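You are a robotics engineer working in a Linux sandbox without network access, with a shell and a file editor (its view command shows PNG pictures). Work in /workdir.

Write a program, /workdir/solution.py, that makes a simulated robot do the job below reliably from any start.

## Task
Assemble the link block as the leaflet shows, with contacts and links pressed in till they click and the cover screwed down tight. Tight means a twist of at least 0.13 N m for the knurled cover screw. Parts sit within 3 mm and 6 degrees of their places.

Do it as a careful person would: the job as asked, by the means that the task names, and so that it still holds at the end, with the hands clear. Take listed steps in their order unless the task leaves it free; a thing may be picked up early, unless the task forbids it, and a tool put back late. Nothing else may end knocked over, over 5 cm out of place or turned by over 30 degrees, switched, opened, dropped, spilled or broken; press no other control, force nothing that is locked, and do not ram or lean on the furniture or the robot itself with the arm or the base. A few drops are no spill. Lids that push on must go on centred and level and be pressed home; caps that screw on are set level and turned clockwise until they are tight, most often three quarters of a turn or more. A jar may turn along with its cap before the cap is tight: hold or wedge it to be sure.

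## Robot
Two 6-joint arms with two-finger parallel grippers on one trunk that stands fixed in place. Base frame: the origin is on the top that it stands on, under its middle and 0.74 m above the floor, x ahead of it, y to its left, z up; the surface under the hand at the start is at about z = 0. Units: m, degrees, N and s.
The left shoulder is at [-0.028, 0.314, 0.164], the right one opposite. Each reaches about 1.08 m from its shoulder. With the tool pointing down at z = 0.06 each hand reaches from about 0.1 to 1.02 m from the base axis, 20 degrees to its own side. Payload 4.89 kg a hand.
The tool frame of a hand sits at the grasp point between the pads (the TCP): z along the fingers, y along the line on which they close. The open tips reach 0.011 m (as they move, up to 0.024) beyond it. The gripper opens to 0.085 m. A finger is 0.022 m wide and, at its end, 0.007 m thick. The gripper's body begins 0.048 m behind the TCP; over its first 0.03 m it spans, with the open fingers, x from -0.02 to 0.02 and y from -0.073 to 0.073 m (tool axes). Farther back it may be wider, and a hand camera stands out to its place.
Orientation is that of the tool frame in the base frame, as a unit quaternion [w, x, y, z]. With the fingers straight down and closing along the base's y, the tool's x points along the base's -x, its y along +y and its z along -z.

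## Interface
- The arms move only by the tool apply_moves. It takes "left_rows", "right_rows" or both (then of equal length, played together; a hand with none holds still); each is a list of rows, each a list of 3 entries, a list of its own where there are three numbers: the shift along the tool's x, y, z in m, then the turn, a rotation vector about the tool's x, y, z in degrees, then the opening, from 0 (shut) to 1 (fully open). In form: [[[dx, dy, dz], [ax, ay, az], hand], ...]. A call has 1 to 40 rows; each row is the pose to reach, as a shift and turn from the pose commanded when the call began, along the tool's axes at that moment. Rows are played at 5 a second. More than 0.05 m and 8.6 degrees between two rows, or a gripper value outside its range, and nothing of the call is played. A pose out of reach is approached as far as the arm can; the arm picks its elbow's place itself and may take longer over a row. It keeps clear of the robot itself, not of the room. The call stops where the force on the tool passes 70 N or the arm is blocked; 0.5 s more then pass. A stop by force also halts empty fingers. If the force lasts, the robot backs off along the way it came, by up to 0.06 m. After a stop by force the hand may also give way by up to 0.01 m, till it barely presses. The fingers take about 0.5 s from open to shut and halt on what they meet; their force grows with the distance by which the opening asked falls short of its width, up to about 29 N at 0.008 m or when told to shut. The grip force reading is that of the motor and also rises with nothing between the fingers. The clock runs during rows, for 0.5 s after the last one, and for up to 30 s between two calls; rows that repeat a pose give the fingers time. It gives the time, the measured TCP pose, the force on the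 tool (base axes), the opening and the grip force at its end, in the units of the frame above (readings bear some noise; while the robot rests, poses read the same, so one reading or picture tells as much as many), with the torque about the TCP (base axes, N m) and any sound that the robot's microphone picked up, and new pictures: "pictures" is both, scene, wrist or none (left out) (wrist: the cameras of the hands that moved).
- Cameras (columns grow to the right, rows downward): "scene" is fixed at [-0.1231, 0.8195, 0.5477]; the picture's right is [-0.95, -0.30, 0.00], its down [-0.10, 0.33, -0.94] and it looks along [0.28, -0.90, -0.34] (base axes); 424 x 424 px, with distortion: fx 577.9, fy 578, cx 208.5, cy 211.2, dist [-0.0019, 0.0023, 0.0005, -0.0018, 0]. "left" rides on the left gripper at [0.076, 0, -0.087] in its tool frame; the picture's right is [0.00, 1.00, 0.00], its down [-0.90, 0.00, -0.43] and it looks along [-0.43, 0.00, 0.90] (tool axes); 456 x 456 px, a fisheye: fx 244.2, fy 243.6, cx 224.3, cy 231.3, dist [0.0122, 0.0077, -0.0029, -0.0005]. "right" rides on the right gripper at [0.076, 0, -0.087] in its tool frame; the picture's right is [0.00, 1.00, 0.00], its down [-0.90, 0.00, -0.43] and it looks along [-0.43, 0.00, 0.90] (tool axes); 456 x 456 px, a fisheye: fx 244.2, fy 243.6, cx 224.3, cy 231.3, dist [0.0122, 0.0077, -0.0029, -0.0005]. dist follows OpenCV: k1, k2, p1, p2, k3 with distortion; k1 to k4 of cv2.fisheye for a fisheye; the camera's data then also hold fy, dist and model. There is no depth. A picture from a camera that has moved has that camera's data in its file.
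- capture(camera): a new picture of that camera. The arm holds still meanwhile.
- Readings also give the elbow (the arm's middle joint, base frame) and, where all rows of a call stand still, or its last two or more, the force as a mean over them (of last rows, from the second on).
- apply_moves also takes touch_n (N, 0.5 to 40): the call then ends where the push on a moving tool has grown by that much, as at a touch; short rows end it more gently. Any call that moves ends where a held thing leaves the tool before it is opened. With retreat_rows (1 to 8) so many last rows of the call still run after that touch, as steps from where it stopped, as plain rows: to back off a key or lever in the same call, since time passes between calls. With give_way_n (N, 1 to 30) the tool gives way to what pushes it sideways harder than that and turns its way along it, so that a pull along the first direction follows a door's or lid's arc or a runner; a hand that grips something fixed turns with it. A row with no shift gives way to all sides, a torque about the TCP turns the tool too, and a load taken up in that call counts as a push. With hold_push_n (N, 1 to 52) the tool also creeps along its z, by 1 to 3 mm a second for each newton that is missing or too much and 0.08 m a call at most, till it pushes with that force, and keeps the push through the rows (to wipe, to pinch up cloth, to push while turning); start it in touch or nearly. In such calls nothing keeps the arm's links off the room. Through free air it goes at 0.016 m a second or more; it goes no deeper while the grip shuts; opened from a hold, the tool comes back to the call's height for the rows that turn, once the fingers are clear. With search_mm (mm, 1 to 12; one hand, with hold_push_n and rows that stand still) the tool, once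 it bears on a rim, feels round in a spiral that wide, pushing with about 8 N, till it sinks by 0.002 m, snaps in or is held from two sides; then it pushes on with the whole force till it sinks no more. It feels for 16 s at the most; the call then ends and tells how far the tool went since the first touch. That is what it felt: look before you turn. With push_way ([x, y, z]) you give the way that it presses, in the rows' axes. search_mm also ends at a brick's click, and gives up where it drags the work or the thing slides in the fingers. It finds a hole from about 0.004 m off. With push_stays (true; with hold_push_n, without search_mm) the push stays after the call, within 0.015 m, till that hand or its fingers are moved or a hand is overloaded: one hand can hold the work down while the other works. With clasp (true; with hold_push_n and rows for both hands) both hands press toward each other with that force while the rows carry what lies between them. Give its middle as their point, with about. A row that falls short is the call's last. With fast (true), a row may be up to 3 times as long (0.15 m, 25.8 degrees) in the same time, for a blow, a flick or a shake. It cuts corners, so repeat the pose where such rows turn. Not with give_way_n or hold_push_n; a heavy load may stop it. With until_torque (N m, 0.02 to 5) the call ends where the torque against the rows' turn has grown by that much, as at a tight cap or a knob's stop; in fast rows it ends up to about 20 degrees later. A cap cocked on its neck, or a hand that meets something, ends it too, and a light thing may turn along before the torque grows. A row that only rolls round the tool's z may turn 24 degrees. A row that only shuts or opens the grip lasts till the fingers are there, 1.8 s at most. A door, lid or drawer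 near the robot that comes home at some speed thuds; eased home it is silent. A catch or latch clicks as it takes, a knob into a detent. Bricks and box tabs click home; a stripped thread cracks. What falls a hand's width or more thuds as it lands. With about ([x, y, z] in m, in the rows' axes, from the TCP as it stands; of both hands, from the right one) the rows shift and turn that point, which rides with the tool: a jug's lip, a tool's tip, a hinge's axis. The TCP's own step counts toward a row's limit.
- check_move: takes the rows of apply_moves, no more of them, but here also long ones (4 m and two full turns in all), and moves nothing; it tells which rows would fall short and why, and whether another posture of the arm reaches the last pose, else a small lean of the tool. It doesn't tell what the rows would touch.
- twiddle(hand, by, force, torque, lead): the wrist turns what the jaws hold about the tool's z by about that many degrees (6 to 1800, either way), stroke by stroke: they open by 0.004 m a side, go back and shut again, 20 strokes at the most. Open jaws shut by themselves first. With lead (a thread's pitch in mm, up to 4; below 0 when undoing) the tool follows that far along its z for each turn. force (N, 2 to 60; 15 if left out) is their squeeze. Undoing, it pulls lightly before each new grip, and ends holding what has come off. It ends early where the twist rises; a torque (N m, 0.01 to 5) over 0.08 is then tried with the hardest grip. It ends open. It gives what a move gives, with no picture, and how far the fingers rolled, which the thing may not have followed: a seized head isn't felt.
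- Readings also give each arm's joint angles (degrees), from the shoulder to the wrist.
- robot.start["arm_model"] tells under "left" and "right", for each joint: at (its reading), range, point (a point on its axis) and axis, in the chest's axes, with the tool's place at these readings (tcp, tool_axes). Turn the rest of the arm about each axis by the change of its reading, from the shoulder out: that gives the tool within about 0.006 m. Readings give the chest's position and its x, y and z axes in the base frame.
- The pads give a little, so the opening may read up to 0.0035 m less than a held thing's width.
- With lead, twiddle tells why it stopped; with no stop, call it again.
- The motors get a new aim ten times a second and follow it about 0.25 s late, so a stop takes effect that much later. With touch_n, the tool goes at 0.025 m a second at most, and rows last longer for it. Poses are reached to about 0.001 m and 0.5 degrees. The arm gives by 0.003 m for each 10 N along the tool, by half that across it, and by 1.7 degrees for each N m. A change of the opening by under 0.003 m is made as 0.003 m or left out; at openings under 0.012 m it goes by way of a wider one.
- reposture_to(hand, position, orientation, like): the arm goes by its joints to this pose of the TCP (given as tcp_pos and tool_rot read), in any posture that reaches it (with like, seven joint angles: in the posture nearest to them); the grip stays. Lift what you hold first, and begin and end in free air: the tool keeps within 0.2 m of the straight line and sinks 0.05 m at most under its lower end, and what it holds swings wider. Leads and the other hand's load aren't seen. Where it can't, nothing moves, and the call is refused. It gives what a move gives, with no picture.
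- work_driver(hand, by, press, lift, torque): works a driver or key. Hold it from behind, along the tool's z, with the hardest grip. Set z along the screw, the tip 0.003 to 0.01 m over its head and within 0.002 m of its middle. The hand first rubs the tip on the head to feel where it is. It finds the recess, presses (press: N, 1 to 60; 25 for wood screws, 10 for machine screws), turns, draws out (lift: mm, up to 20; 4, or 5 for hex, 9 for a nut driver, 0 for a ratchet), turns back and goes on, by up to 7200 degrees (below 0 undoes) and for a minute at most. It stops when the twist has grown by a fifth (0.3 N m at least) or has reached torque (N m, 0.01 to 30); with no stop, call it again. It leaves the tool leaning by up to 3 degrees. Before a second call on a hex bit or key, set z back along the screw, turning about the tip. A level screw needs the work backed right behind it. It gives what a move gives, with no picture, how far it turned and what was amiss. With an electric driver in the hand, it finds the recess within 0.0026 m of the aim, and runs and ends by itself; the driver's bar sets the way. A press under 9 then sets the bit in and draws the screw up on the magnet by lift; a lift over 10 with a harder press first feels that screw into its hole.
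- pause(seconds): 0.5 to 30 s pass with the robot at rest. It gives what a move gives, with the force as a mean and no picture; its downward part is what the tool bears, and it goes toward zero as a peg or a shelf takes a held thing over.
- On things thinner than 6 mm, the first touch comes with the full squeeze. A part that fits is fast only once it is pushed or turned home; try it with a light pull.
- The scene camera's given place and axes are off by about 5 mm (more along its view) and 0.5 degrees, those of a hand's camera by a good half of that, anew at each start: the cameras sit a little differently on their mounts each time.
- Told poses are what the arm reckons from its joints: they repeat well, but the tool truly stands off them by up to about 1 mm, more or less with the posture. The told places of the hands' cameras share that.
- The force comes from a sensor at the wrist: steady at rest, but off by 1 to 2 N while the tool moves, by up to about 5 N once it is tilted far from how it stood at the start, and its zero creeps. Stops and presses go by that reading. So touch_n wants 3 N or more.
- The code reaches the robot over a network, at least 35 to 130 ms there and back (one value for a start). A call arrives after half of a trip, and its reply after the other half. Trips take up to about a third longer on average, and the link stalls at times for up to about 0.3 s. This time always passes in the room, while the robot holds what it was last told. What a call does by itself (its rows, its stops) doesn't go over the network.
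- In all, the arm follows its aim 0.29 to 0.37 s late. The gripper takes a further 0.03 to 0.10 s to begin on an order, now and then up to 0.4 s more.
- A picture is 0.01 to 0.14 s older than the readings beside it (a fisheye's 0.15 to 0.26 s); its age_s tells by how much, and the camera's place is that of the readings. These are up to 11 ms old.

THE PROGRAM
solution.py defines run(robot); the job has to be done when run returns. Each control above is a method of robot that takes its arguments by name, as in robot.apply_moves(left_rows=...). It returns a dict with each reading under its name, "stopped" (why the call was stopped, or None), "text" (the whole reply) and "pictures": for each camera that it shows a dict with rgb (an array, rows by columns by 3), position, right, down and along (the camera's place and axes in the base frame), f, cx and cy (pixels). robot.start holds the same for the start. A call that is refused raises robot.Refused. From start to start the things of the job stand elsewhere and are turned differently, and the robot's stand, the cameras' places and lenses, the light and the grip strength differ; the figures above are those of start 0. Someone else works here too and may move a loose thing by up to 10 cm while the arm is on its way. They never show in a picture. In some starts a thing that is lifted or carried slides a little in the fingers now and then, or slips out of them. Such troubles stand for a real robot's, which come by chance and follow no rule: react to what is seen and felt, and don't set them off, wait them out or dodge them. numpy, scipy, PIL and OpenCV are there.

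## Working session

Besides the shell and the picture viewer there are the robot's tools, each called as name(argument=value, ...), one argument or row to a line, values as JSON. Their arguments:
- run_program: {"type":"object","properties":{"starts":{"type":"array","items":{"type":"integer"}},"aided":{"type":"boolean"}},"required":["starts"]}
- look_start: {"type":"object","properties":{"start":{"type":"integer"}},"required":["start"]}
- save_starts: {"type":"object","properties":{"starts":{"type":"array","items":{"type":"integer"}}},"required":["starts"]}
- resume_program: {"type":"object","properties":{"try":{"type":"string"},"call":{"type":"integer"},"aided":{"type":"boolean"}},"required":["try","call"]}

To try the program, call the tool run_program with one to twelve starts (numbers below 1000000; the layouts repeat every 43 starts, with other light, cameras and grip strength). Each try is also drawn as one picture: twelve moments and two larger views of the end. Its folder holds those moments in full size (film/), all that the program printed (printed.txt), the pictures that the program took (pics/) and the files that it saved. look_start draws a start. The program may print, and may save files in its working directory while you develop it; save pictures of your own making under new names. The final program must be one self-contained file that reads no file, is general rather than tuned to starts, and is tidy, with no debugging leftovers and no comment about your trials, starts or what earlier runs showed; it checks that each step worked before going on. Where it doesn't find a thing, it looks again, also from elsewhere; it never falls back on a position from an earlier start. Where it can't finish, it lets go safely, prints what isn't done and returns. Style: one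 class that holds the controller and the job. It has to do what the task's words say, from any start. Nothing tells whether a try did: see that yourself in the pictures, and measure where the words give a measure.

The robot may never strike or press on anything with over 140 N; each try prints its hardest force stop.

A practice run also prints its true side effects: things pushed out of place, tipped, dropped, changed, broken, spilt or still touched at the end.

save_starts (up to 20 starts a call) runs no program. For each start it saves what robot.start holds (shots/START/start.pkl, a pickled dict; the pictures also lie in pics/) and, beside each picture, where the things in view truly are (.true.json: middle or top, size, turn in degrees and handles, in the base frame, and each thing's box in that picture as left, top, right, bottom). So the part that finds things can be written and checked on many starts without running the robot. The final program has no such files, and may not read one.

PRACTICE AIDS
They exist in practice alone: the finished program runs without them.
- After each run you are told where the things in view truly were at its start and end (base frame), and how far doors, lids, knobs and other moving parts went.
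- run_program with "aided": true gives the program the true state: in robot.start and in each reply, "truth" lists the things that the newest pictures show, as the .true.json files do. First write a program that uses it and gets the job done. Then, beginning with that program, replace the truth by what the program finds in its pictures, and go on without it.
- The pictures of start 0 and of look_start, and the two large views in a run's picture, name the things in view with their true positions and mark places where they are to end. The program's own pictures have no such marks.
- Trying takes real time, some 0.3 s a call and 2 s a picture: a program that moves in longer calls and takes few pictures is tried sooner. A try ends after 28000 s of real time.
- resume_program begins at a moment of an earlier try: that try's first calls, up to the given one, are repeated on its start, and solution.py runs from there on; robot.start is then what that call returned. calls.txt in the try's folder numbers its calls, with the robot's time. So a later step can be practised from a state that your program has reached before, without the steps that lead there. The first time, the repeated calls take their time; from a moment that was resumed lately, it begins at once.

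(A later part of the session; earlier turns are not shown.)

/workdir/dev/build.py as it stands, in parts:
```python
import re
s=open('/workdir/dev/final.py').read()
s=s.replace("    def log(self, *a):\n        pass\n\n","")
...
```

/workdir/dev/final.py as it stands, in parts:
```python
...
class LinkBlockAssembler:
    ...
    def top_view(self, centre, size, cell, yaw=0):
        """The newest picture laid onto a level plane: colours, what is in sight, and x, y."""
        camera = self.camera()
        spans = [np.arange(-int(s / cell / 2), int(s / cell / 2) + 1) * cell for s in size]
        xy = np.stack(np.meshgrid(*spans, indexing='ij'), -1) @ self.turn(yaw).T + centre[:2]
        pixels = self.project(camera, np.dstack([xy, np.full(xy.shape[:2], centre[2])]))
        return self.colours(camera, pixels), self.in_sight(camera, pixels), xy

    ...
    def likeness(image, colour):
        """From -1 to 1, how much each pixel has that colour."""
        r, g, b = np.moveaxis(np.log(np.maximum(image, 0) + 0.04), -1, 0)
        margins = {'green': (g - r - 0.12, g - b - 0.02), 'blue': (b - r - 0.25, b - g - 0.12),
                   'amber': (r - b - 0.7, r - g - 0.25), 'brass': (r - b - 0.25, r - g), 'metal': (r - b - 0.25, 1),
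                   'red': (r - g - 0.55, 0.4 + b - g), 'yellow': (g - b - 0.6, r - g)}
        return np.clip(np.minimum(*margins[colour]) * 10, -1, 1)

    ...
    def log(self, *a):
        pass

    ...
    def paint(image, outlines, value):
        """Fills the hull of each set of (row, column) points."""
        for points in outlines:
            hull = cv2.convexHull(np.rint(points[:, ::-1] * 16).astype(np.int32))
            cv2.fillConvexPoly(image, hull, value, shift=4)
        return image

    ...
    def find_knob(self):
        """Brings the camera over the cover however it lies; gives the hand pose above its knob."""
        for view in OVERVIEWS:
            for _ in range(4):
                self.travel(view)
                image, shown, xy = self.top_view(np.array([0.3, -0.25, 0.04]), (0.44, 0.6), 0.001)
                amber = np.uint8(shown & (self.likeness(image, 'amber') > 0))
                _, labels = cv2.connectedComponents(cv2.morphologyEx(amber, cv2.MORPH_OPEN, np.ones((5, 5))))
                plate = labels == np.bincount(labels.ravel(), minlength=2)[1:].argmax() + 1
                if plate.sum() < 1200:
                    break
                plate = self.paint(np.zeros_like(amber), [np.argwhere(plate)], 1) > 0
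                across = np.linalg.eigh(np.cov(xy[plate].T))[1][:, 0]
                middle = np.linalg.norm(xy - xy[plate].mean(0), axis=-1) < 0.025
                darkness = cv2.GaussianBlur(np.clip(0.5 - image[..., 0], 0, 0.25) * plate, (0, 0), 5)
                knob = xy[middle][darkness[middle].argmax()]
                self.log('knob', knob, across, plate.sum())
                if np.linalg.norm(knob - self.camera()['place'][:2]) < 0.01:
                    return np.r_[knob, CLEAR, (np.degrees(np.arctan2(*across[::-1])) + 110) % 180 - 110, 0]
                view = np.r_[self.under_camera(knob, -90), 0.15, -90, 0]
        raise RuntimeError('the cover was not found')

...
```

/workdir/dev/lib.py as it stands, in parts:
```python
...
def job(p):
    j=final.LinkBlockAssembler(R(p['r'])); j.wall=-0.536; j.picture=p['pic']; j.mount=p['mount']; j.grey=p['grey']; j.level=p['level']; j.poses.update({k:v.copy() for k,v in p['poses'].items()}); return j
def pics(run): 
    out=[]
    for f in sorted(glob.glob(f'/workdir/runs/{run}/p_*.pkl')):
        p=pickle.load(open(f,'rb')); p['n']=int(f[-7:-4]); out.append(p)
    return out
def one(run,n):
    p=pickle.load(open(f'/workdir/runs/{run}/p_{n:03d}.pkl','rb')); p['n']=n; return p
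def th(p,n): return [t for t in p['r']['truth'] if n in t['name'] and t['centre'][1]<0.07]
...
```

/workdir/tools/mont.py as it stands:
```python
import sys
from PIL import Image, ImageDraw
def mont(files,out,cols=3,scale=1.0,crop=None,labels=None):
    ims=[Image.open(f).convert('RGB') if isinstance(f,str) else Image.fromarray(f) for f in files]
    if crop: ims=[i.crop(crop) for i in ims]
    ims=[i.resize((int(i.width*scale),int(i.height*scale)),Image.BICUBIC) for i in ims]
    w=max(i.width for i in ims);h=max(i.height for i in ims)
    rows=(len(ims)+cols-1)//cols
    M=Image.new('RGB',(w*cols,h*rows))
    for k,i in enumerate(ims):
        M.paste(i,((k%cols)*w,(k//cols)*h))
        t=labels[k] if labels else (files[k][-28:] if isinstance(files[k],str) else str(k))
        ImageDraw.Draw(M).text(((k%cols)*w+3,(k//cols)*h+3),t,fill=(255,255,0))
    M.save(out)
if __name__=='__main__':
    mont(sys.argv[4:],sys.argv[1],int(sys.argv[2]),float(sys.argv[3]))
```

```bash
cd /workdir && ls runs/049_start86 | head -50; grep -n "knob\|CASE" runs/049_start86/log.txt | tail -20; cat runs/049_start86/printed.txt; cat dev/lib.py | head -60
```

```text
calls.txt
film
film.png
log.txt
p_003.pkl
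p_004.pkl
p_011.pkl
p_012.pkl
p_013.pkl
p_027.pkl
p_030.pkl
p_031.pkl
p_037.pkl
p_053.pkl
p_054.pkl
p_055.pkl
p_056.pkl
p_070.pkl
p_073.pkl
p_074.pkl
p_081.pkl
p_082.pkl
p_083.pkl
p_084.pkl
p_085.pkl
pics
printed.txt
solution.py
14:   >> CASE 0.491 ([0.266, -0.226, 0.014], -81.0, 9)
15:#12 t442.8 move<travel<find_knob [ 359.6 -199.9  230.5] F [ 0.1  0.4 -0.4] o 0.0384 0.1  
16:   >> knob [ 0.268 -0.223] [-0.9874 -0.158 ] 6217.
17:#13 t446.6 move<travel<find_knob [ 267.9 -298.7  150. ] F [-0.1  0.6  0.4] o 0.0384 0.  
18:   >> knob [ 0.267 -0.224] [-0.9873 -0.1591] 5878.
68:#54 t525.6 move<travel<find_knob [ 359.5 -200.2  229.7] F [ 0.5 -0.3 -0.3] o 0.0381 0.1  
69:   >> knob [ 0.365 -0.232] [-0.9942 -0.108 ] 10312.
70:#55 t529.4 move<travel<find_knob [ 365.1 -307.7  150.1] F [-0.1  0.2  0.6] o 0.0381 0.1  
71:   >> knob [ 0.351 -0.23 ] [-0.9962 -0.0868] 10822.
72:#56 t530.9 move<travel<find_knob [ 350.5 -306.2  149.8] F [0.7 0.1 0.1] o 0.0381 0.  
73:   >> knob [ 0.355 -0.23 ] [-0.9952 -0.0983] 11057.
103:   >> CASE 1.0831 ([0.422, -0.224, 0.024], -85.0, 38)
104:#82 t580.2 move<travel<find_knob [ 359.8 -199.9  229.9] F [0.6 0.  0.1] o 0.0384 0.  
105:#83 t582.2 move<travel<find_knob [340.4 -79.8 279.9] F [-0.2 -0.7 -0.1] o 0.0384 0.1  
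106:#84 t584.5 move<travel<find_knob [ 340.  -299.7  239.4] F [-0.1 -0.1 -0.2] o 0.0384 0.  
107:#85 t588.3 move<travel<find_knob [ 240.  -199.6  300. ] F [-0.1 -0.4 -0.4] o 0.0384 0.1  
119:    self.travel(self.find_knob(), look=False)
121:  File "solution.py", line 1138, in find_knob
drop 0.49 ([0.266, -0.226, 0.014], -81.0, 9) The cover needs another go: DROP.
  -> ([0.353, -0.229, 0.079], -84.0, 0) 53
drop 1.08 ([0.422, -0.224, 0.024], -85.0, 38) The cover needs another go: DROP.
e_cover()
    ~~~~~~~~~~~~~~~~~~~^^
  File "solution.py", line 1143, in retrieve_cover
    self.travel(self.find_knob(), look=False)
                ~~~~~~~~~~~~~~^^
  File "solution.py", line 1138, in find_knob
    raise RuntimeError('the cover was not found')
RuntimeError: the cover was not found

import sys, pickle, glob, importlib, numpy as np, cv2
sys.path[:0]=['/workdir/tools','/workdir/dev']
from mont import mont
import final
from final import *
np.set_printoptions(precision=2,suppress=True,linewidth=200)
class R:
    def __init__(s,r): s.start=dict(r,arm_model={'right':{'point':[[0.06,-0.42,0]]},'left':{'point':[[0.06,0.42,0]]}})
def job(p):
    j=final.LinkBlockAssembler(R(p['r'])); j.wall=-0.536; j.picture=p['pic']; j.mount=p['mount']; j.grey=p['grey']; j.level=p['level']; j.poses.update({k:v.copy() for k,v in p['poses'].items()}); return j
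def pics(run): 
    out=[]
    for f in sorted(glob.glob(f'/workdir/runs/{run}/p_*.pkl')):
        p=pickle.load(open(f,'rb')); p['n']=int(f[-7:-4]); out.append(p)
    return out
def one(run,n):
    p=pickle.load(open(f'/workdir/runs/{run}/p_{n:03d}.pkl','rb')); p['n']=n; return p
def th(p,n): return [t for t in p['r']['truth'] if n in t['name'] and t['centre'][1]<0.07]
def draw(j,name,pose,s=2,crop=(0,456)):
    cam=j.camera(); m=j.models[name]; im=cv2.resize(cam['rgb'],None,fx=s,fy=s,interpolation=cv2.INTER_CUBIC)
    pts=j.placed(m,pose); px=j.project(cam,pts)
    out=np.c_[m[:,3:5]@j.turn(pose[3]).T,np.zeros(len(m))]; facing=((cam['place']-pts)*out).sum(1)>0
    for q,k,f in zip(px,m[:,5],facing):
        if k==(RIM if f else FOOT): continue
        cv2.circle(im,(int((q[0]+.5)*s*16-8),int((q[1]+.5)*s*16-8)),12,[(255,0,0),(0,255,0),(255,255,0),(255,0,255),(0,255,255),(255,0,0),(255,255,255),(255,128,0)][int(k)%8],-1,cv2.LINE_AA,4)
    return im[crop[0]*s:crop[1]*s]
def cases(pat='028_*'):
    out=[]
    for d in sorted(glob.glob(f'/workdir/runs/{pat}')):
        for c in pickle.load(open(d+'/cases.pkl','rb')):
            c['run']=d.split('/')[-1]; out.append(c)
    return out
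```

```bash
cd /workdir && cat > dev/t9.py <<'E'
from lib import *
ims=[]
for n in (12,54,82,83,84,85):
    p=one('049_start86',n); j=job(p)
    image, shown, xy = j.top_view(np.array([0.3, -0.25, 0.04]), (0.44, 0.6), 0.001)
    r, g, b = np.moveaxis(np.log(np.maximum(image, 0) + 0.04), -1, 0)
    out=[np.clip(image*140,0,255).astype(np.uint8)]
    for m in ((r-b>0.7)&(r-g>0.25),(r-b>0.5)&(r-g>0.1)&(r-g<0.6)):
        a=np.uint8(shown&m); a=cv2.morphologyEx(a,cv2.MORPH_OPEN,np.ones((7,7)))
        _,lab=cv2.connectedComponents(a); print(n,sorted(np.bincount(lab.ravel())[1:])[::-1][:4],end='   ')
        out.append(np.dstack([a*255]*3))
    print()
    ims.append(np.vstack(out))
im=np.hstack(ims); im=cv2.resize(im,None,fx=0.5,fy=0.5,interpolation=cv2.INTER_AREA)
cv2.imwrite('/workdir/v/a.png',im[...,::-1]); print(im.shape)
E
cd dev && python3 t9.py
```

```text
12 [np.int64(6217), np.int64(432), np.int64(185), np.int64(129)]   12 [np.int64(6728), np.int64(648), np.int64(156), np.int64(111)]   
54 [np.int64(10312)]   54 [np.int64(11056), np.int64(158), np.int64(106)]   
82 [np.int64(617), np.int64(503), np.int64(134), np.int64(123)]   82 [np.int64(3532), np.int64(706), np.int64(151), np.int64(142)]   
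83 [np.int64(991), np.int64(620), np.int64(115), np.int64(100)]   83 [np.int64(2117), np.int64(1325), np.int64(768), np.int64(161)]   
84 [np.int64(562), np.int64(185), np.int64(107), np.int64(106)]   84 [np.int64(1224), np.int64(884), np.int64(339), np.int64(238)]   
85 [np.int64(638), np.int64(629), np.int64(179), np.int64(164)]   85 [np.int64(1900), np.int64(901), np.int64(575), np.int64(508)]   
(662, 1803, 3)
```

View /workdir/v/a.png

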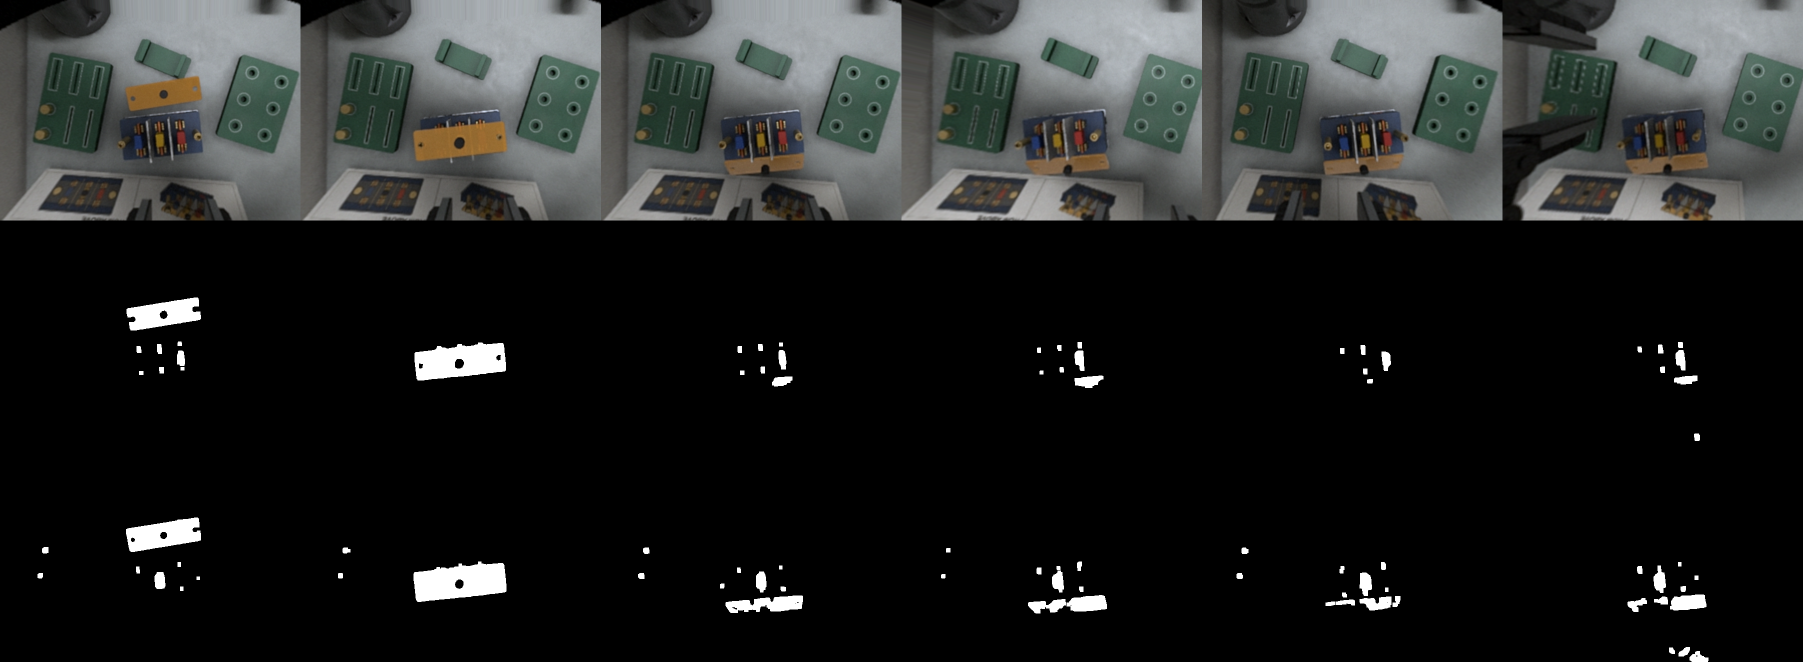

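```bash
cd /workdir && python3 - <<'E'
s=open('dev/final.py').read()
s=s.replace("""                   'red': (r - g - 0.55, 0.4 + b - g), 'yellow': (g - b - 0.6, r - g)}""","""                   'red': (r - g - 0.55, 0.4 + b - g), 'yellow': (g - b - 0.6, r - g),
                   'pale amber': (r - b - 0.5, 0.25 - np.abs(r - g - 0.35))}""")
s=s.replace("amber = np.uint8(shown & (self.likeness(image, 'amber') > 0))","amber = np.uint8(shown & (self.likeness(image, 'pale amber') > 0))")
open('dev/final.py','w').write(s)
E
cat dev/final.py dev/tail.py dev/entry_c.py > solution.py; tail -1 solution.py
```

```text
RUN, N, SEED, COUNT = '047_start86', 229, 1, 14
```

resume_program(
  try="047_start86",
  call=229,
  aided=true,
)

```text
start 86: the program ran to its end; ended at 764 s after 174 calls; force stops 0; side effects: none; picture: runs/050_start86/film.png
truly, at the start (base frame, m): blue contact base middle [0.354, -0.233, 0.036], turned -84.0 degrees; white phase barrier middle [0.342, -0.389, 0.027], turned -101.0 degrees; white phase barrier middle [0.334, -0.431, 0.027], turned -101.0 degrees; amber clear cover middle [0.189, -0.229, 0.032], turned -113.0 degrees; heavy fork contact middle [0.24, 0.028, 0.024], turned -71.0 degrees; heavy fork contact middle [0.22, -0.035, 0.024], turned -129.0 degrees; heavy fork contact middle [0.298, 0.01, 0.024], turned -97.0 degrees; heavy fork contact middle [0.278, -0.053, 0.024], turned -80.0 degrees; heavy fork contact middle [0.355, -0.009, 0.024], turned -86.0 degrees; heavy fork contact middle [0.335, -0.072, 0.024], turned -66.0 degrees; red blade link middle [0.233, -0.416, 0.023], turned -101.0 degrees; yellow blade link middle [0.225, -0.461, 0.023], turned -101.0 degrees; blue blade link middle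 [0.242, -0.37, 0.023], turned -101.0 degrees; knurled cover screw middle [0.3, -0.473, 0.018], turned 29.0 degrees; knurled cover screw middle [0.353, -0.483, 0.018], turned 50.0 degrees; green kit board middle [0.286, -0.426, 0.008], turned -101.0 degrees
truly, at the end (base frame, m): blue contact base middle [0.353, -0.23, 0.036], turned -84.0 degrees; white phase barrier middle [0.351, -0.21, 0.046], turned -84.0 degrees; white phase barrier middle [0.355, -0.249, 0.046], turned -84.0 degrees; amber clear cover middle [0.194, -0.217, 0.032], turned -113.0 degrees; heavy fork contact middle [0.336, -0.272, 0.031], turned -83.0 degrees; heavy fork contact middle [0.379, -0.267, 0.031], turned -84.0 degrees; heavy fork contact middle [0.331, -0.232, 0.031], turned -83.0 degrees; heavy fork contact middle [0.375, -0.227, 0.031], turned -83.0 degrees; heavy fork contact middle [0.327, -0.192, 0.031], turned -84.0 degrees; heavy fork contact middle [0.371, -0.187, 0.031], turned -84.0 degrees; red blade link middle [0.349, -0.19, 0.05], turned -84.0 degrees; yellow blade link middle [0.353, -0.23, 0.05], turned -84.0 degrees; blue blade link middle [0.357, -0.269, 0.05], turned -84.0 degrees; green kit board middle [0.189, -0.229, 0.011], turned -113.0 degrees; green kit board middle [0.286, -0.426, 0.008], turned -101.0 degrees; green kit board middle [0.288, -0.022, 0.008], turned -108.0 degrees
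drop 0.49 ([0.266, -0.226, 0.014], -81.0, 9) The cover needs another go: DROP.
  -> ([0.353, -0.23, 0.079], -84.0, 0) 54
drop 1.08 ([0.388, -0.224, 0.077], -88.0, 9) The cover needs another go: DROP.
  -> ([0.353, -0.229, 0.079], -84.0, 0) 54
drop -0.01 ([0.194, -0.217, 0.032], -113.0, 0) The cover needs another go: DROP.
e_cover()
    ~~~~~~~~~~~~~~~~~~~^^
  File "solution.py", line 1146, in retrieve_cover
    self.travel(self.find_knob(), look=False)
                ~~~~~~~~~~~~~~^^
  File "solution.py", line 1141, in find_knob
    raise RuntimeError('the cover was not found')
RuntimeError: the cover was not found
```

```bash
cd /workdir && grep -n "knob\|CASE" runs/050_start86/log.txt | tail -32
```

```text
205:#160 t732.5 move<travel<find_knob [ 203.1 -289.7  150.3] F [-0.1  0.2  0.4] o 0.0384 0.  
206:   >> knob [ 0.217 -0.206] [-0.9194  0.3933] 7845.
207:#161 t734.0 move<travel<find_knob [ 217.  -282.8  150.3] F [-0.5 -0.9 -0.2] o 0.0384 0.  
208:   >> knob [ 0.201 -0.212] [-0.9189  0.3946] 7808.
209:#162 t735.5 move<travel<find_knob [ 200.7 -288.5  150.3] F [ 0.6 -0.9 -0.3] o 0.0384 0.1  
210:   >> knob [ 0.169 -0.216] [-0.9193  0.3936] 7830.
211:#163 t739.2 move<travel<find_knob [340.1 -80.3 280.3] F [-0.2 -0.3 -0.6] o 0.0384 0.1  
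212:   >> knob [ 0.199 -0.207] [-0.92   0.392] 7931.
213:#164 t743.0 move<travel<find_knob [ 198.8 -283.2  149.9] F [ 0.6 -0.2  0. ] o 0.0384 0.1  
214:   >> knob [ 0.201 -0.215] [-0.9194  0.3934] 7845.
215:#165 t744.5 move<travel<find_knob [ 200.7 -291.1  150.1] F [-0.1  0.3 -0.2] o 0.0384 0.  
216:   >> knob [ 0.17  -0.222] [-0.9185  0.3954] 7808.
217:#166 t746.0 move<travel<find_knob [ 169.9 -297.6  150.2] F [ 0.1 -0.1  0.3] o 0.0384 0.2  
218:   >> knob [ 0.194 -0.217] [-0.9213  0.3888] 7871.
219:#167 t749.7 move<travel<find_knob [ 339.9 -300.5  239.8] F [-0.4 -0.1  0.1] o 0.0384 0.  
220:   >> knob [ 0.2   -0.222] [-0.9015  0.4327] 5679.
221:#168 t753.4 move<travel<find_knob [ 199.6 -298.3  150.2] F [ 0.5 -0.1 -0.1] o 0.0384 0.1  
222:   >> knob [ 0.17  -0.223] [-0.9195  0.393 ] 7831.
223:#169 t754.9 move<travel<find_knob [ 170.2 -299.2  150. ] F [ 0.9 -0.5 -0.3] o 0.0384 0.1  
224:   >> knob [ 0.194 -0.217] [-0.9212  0.3892] 7865.
225:#170 t756.4 move<travel<find_knob [ 194.1 -292.8  149.8] F [-0.4 -0.1  0.2] o 0.0384 0.  
226:   >> knob [ 0.218 -0.211] [-0.9196  0.3928] 7858.
227:#171 t758.7 move<travel<find_knob [ 239.6 -200.4  300.2] F [ 0.  -0.7 -0.2] o 0.0384 0.1  
228:   >> knob [ 0.197 -0.209] [-0.9186  0.3951] 8091.
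229:#172 t760.9 move<travel<find_knob [ 197.7 -285.   150.1] F [ 0.   0.  -0.3] o 0.0384 0.1  
230:   >> knob [ 0.169 -0.217] [-0.9194  0.3932] 7838.
231:#173 t762.4 move<travel<find_knob [ 169.4 -292.9  150. ] F [ 0.1 -0.3  0.1] o 0.0384 0.  
232:   >> knob [ 0.194 -0.216] [-0.9201  0.3916] 7896.
233:#174 t763.9 move<travel<find_knob [ 194.1 -292.2  150.2] F [-0.1  0.   0.2] o 0.0384 0.  
234:   >> knob [ 0.201 -0.214] [-0.9194  0.3933] 7844.
246:    self.travel(self.find_knob(), look=False)
248:  File "solution.py", line 1141, in find_knob
```

```bash
cd /workdir && cat > dev/t9.py <<'E'
from lib import *
ims=[]
for n in (159,160,161,162,166,170):
    p=one('050_start86',n); j=job(p)
    image, shown, xy = j.top_view(np.array([0.2, -0.22, 0.04]), (0.12, 0.2), 0.001)
    amber = np.uint8(shown & (j.likeness(image, 'pale amber') > 0))
    r, g, b = np.moveaxis(np.log(np.maximum(image, 0) + 0.04), -1, 0)
    out=[np.clip(image*140,0,255).astype(np.uint8),np.dstack([amber*255]*3),np.dstack([np.clip(image[...,0]*200,0,255).astype(np.uint8)]*3)]
    print(n,image[54,103],image[54,130])
    ims.append(np.vstack(out))
im=np.hstack(ims); im=cv2.resize(im,None,fx=1.4,fy=1.4,interpolation=cv2.INTER_CUBIC)
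cv2.imwrite('/workdir/v/a.png',im[...,::-1]); print(im.shape)
E
cd dev && python3 t9.py
```

```text
159 [0.74 0.76 0.8 ] [1.   0.72 0.33]
160 [0.62 0.63 0.65] [0.83 0.64 0.32]
161 [0.71 0.72 0.75] [0.98 0.73 0.36]
162 [0.69 0.68 0.72] [0.93 0.73 0.36]
166 [0.4  0.41 0.42] [0.89 0.71 0.37]
170 [0.59 0.59 0.62] [0.88 0.69 0.33]
(508, 1688, 3)
```

View /workdir/v/a.png

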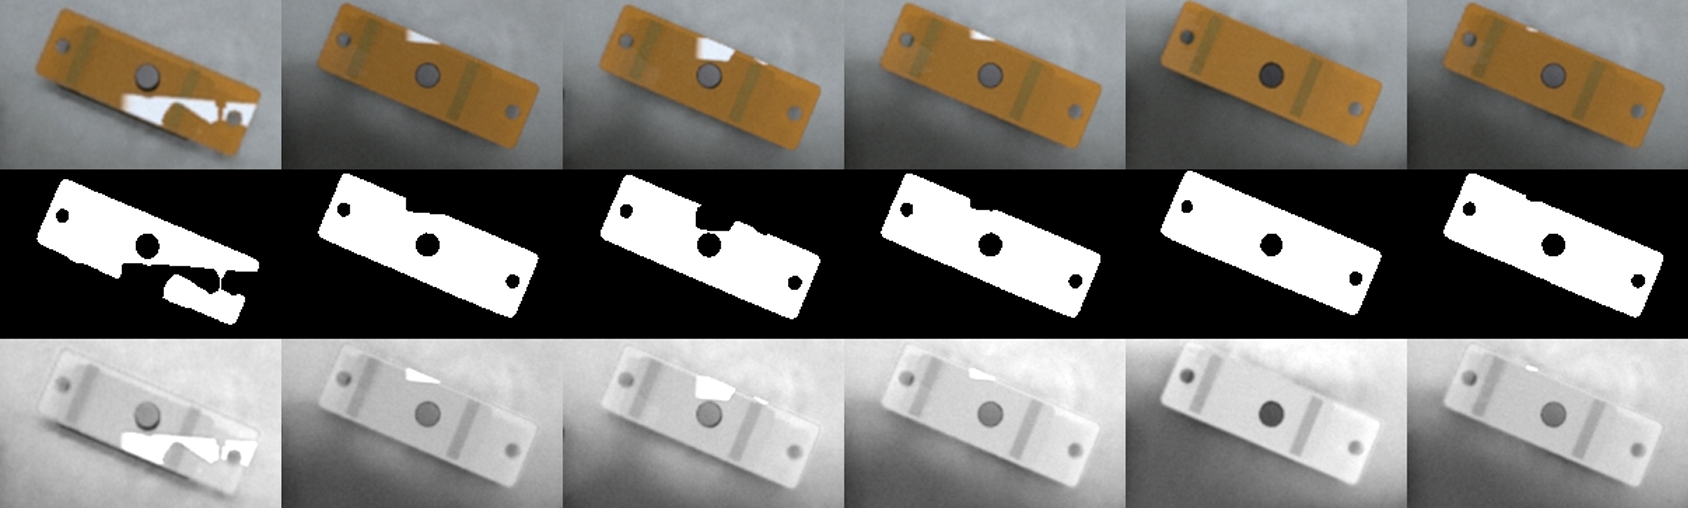

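```bash
cd /workdir && python3 - <<'E'
s=open('dev/final.py').read()
old=s[s.index("                darkness = cv2.GaussianBlur(np.clip(0.5 - image[..., 0], 0, 0.25)"):s.index("                self.log('knob'")]
new="""                hole = cv2.GaussianBlur(np.clip(1.1 - image[..., 0], 0, 0.8) * plate * (1 - amber), (0, 0), 5)
                knob = xy[middle][hole[middle].argmax()]
"""
s=s.replace(old,new)
open('dev/final.py','w').write(s)
E
cat > dev/t9.py <<'E'
from lib import *
for run in ('048_start86','049_start86','050_start86'):
  for p in pics(run):
    if 'find_knob' not in p['who']: continue
    j=job(p); self=j
    image, shown, xy = self.top_view(np.array([0.3, -0.25, 0.04]), (0.44, 0.6), 0.001)
    amber = np.uint8(shown & (self.likeness(image, 'pale amber') > 0))
    _, labels = cv2.connectedComponents(cv2.morphologyEx(amber, cv2.MORPH_OPEN, np.ones((5, 5))))
    plate = labels == np.bincount(labels.ravel(), minlength=2)[1:].argmax() + 1
    a=plate.sum()
    plate = self.paint(np.zeros_like(amber), [np.argwhere(plate)], 1) > 0
    middle = np.linalg.norm(xy - xy[plate].mean(0), axis=-1) < 0.025
    hole = cv2.GaussianBlur(np.clip(1.1 - image[..., 0], 0, 0.8) * plate * (1 - amber), (0, 0), 5)
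    knob = xy[middle][hole[middle].argmax()]
    t=th(p,'clear cover')
    print(run,p['n'],a,(knob*1e3).round(),t and ((knob-t[0]['centre'][:2])*1e3).round(),t and t[0]['tilt'],hole[middle].max().round(2))
E
cd dev && python3 t9.py
```

```text
049_start86 12 6774 [ 268. -223.] [2. 3.] 9 0.49
049_start86 13 6344 [ 267. -224.] [1. 2.] 9 0.52
049_start86 54 11080 [ 366. -233.] [13. -4.] 0 0.63
049_start86 55 11461 [ 351. -229.] [-2.  0.] 0 0.63
049_start86 56 11696 [ 355. -230.] [ 2. -1.] 0 0.66
049_start86 82 3594 [ 417. -221.] [-5.  3.] 38 0.42
049_start86 83 3541 [ 417. -219.] [-5.  5.] 38 0.44
049_start86 84 1563 [ 393. -205.] [-29.  19.] 38 0.16
049_start86 85 2386 [ 394. -215.] [-28.   9.] 38 0.27
050_start86 12 6774 [ 268. -223.] [2. 3.] 9 0.49
050_start86 13 6346 [ 267. -224.] [1. 2.] 9 0.51
050_start86 55 11081 [ 366. -233.] [13. -3.] 0 0.64
050_start86 56 11406 [ 351. -230.] [-2.  0.] 0 0.63
050_start86 57 11721 [ 355. -230.] [2. 0.] 0 0.66
050_start86 83 10747 [ 407. -226.] [19. -2.] 9 0.63
050_start86 84 12181 [ 386. -224.] [-2.  0.] 9 0.68
050_start86 85 12024 [ 390. -224.] [2. 0.] 9 0.69
050_start86 126 11076 [ 366. -233.] [13. -4.] 0 0.64
050_start86 127 11422 [ 350. -229.] [-3.  0.] 0 0.64
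050_start86 128 11695 [ 354. -230.] [ 1. -1.] 0 0.68
050_start86 159 5069 [ 195. -215.] [1. 2.] 0 0.28
050_start86 160 7158 [ 194. -216.] [0. 1.] 0 0.38
050_start86 161 6838 [ 194. -216.] [0. 1.] 0 0.3
050_start86 162 7209 [ 194. -216.] [0. 1.] 0 0.33
050_start86 163 7352 [ 195. -214.] [1. 3.] 0 0.4
050_start86 164 7278 [ 194. -216.] [0. 1.] 0 0.37
050_start86 165 7172 [ 194. -216.] [0. 1.] 0 0.35
050_start86 166 7364 [ 194. -216.] [0. 1.] 0 0.49
050_start86 167 4182 [ 196. -216.] [2. 1.] 0 0.28
050_start86 168 7120 [ 194. -217.] [0. 0.] 0 0.32
050_start86 169 7359 [ 193. -216.] [-1.  1.] 0 0.51
050_start86 170 7282 [ 194. -216.] [0. 1.] 0 0.38
050_start86 171 7464 [ 194. -216.] [0. 1.] 0 0.39
050_start86 172 7272 [ 194. -216.] [0. 1.] 0 0.36
050_start86 173 7388 [ 194. -216.] [0. 1.] 0 0.52
050_start86 174 7286 [ 194. -216.] [0. 1.] 0 0.37
```

```bash
cd /workdir && sed -i "s/^RUN, N, SEED, COUNT = .*/RUN, N, SEED, COUNT = '047_start86', 229, 5, 14/" dev/entry_c.py && cat dev/final.py dev/tail.py dev/entry_c.py > solution.py; tail -1 solution.py
```

```text
RUN, N, SEED, COUNT = '047_start86', 229, 5, 14
```

resume_program(
  try="047_start86",
  call=229,
  aided=true,
)

```text
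start 86: the program ran to its end; ended at 1296 s after 441 calls; force stops 0; side effects: none; picture: runs/051_start86/film.png
truly, at the start (base frame, m): blue contact base middle [0.354, -0.233, 0.036], turned -84.0 degrees; white phase barrier middle [0.342, -0.389, 0.027], turned -101.0 degrees; white phase barrier middle [0.334, -0.431, 0.027], turned -101.0 degrees; amber clear cover middle [0.189, -0.229, 0.032], turned -113.0 degrees; heavy fork contact middle [0.24, 0.028, 0.024], turned -71.0 degrees; heavy fork contact middle [0.22, -0.035, 0.024], turned -129.0 degrees; heavy fork contact middle [0.298, 0.01, 0.024], turned -97.0 degrees; heavy fork contact middle [0.278, -0.053, 0.024], turned -80.0 degrees; heavy fork contact middle [0.355, -0.009, 0.024], turned -86.0 degrees; heavy fork contact middle [0.335, -0.072, 0.024], turned -66.0 degrees; red blade link middle [0.233, -0.416, 0.023], turned -101.0 degrees; yellow blade link middle [0.225, -0.461, 0.023], turned -101.0 degrees; blue blade link middle [0.242, -0.37, 0.023], turned -101.0 degrees; knurled cover screw middle [0.3, -0.473, 0.018], turned 29.0 degrees; knurled cover screw middle [0.353, -0.483, 0.018], turned 50.0 degrees; green kit board middle [0.286, -0.426, 0.008], turned -101.0 degrees
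truly, at the end (base frame, m): blue contact base middle [0.353, -0.23, 0.036], turned -84.0 degrees; white phase barrier middle [0.351, -0.21, 0.046], turned -84.0 degrees; white phase barrier middle [0.356, -0.25, 0.046], turned -84.0 degrees; amber clear cover middle [0.242, -0.194, 0.013], turned -104.0 degrees; heavy fork contact middle [0.336, -0.272, 0.031], turned -83.0 degrees; heavy fork contact middle [0.379, -0.267, 0.031], turned -84.0 degrees; heavy fork contact middle [0.331, -0.232, 0.031], turned -83.0 degrees; heavy fork contact middle [0.375, -0.228, 0.031], turned -83.0 degrees; heavy fork contact middle [0.327, -0.192, 0.031], turned -84.0 degrees; heavy fork contact middle [0.371, -0.188, 0.031], turned -84.0 degrees; red blade link middle [0.349, -0.19, 0.05], turned -84.0 degrees; yellow blade link middle [0.353, -0.23, 0.05], turned -84.0 degrees; blue blade link middle [0.357, -0.27, 0.05], turned -84.0 degrees; knurled cover screw middle [0.299, -0.473, 0.018], turned 29.0 degrees; green kit board middle [0.183, -0.23, 0.011], turned -108.0 degrees; green kit board middle [0.286, -0.426, 0.008], turned -101.0 degrees
drop 0.89 ([0.356, -0.227, 0.082], -90.0, 0) The cover needs another go: DROP.
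  -> ([0.353, -0.23, 0.079], -84.0, 0) 56
drop 0.89 ([0.35, -0.224, 0.082], -90.0, 0) The cover needs another go: DROP.
  -> ([0.353, -0.229, 0.079], -84.0, 0) 55
drop 0.5 ([0.265, -0.215, 0.014], -80.0, 10) The cover needs another go: DROP.
  -> ([0.353, -0.229, 0.079], -84.0, 0) 57
drop 0.19 ([0.199, -0.226, 0.032], -111.0, 0) The cover needs another go: DROP.
  -> ([0.353, -0.23, 0.079], -84.0, 0) 54
drop -0.13 ([0.187, -0.231, 0.032], -112.0, 0) The cover needs another go: DROP.
  -> ([0.353, -0.23, 0.079], -84.0, 0) 54
drop 0.35 ([0.234, -0.196, 0.012], -100.0, 160) The cover needs another go: DROP.
The cover needs another go: the fingers missed it.
The cover needs another go: the fingers missed it.
The cover needs another go: the fingers missed it.
The cover needs another go: the fingers missed it.
e_cover()
    ~~~~~~~~~~~~~~~~~~~^^
  File "solution.py", line 1146, in retrieve_cover
    self.travel(self.find_knob(), look=False)
                ~~~~~~~~~~~~~~^^
  File "solution.py", line 1141, in find_knob
    raise RuntimeError('the cover was not found')
RuntimeError: the cover was not found
```

```bash
cd /workdir && cp dev/final.py dev/final_v5.py && cat dev/final.py dev/tail.py > solution.py
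```

```text
(no output)
```

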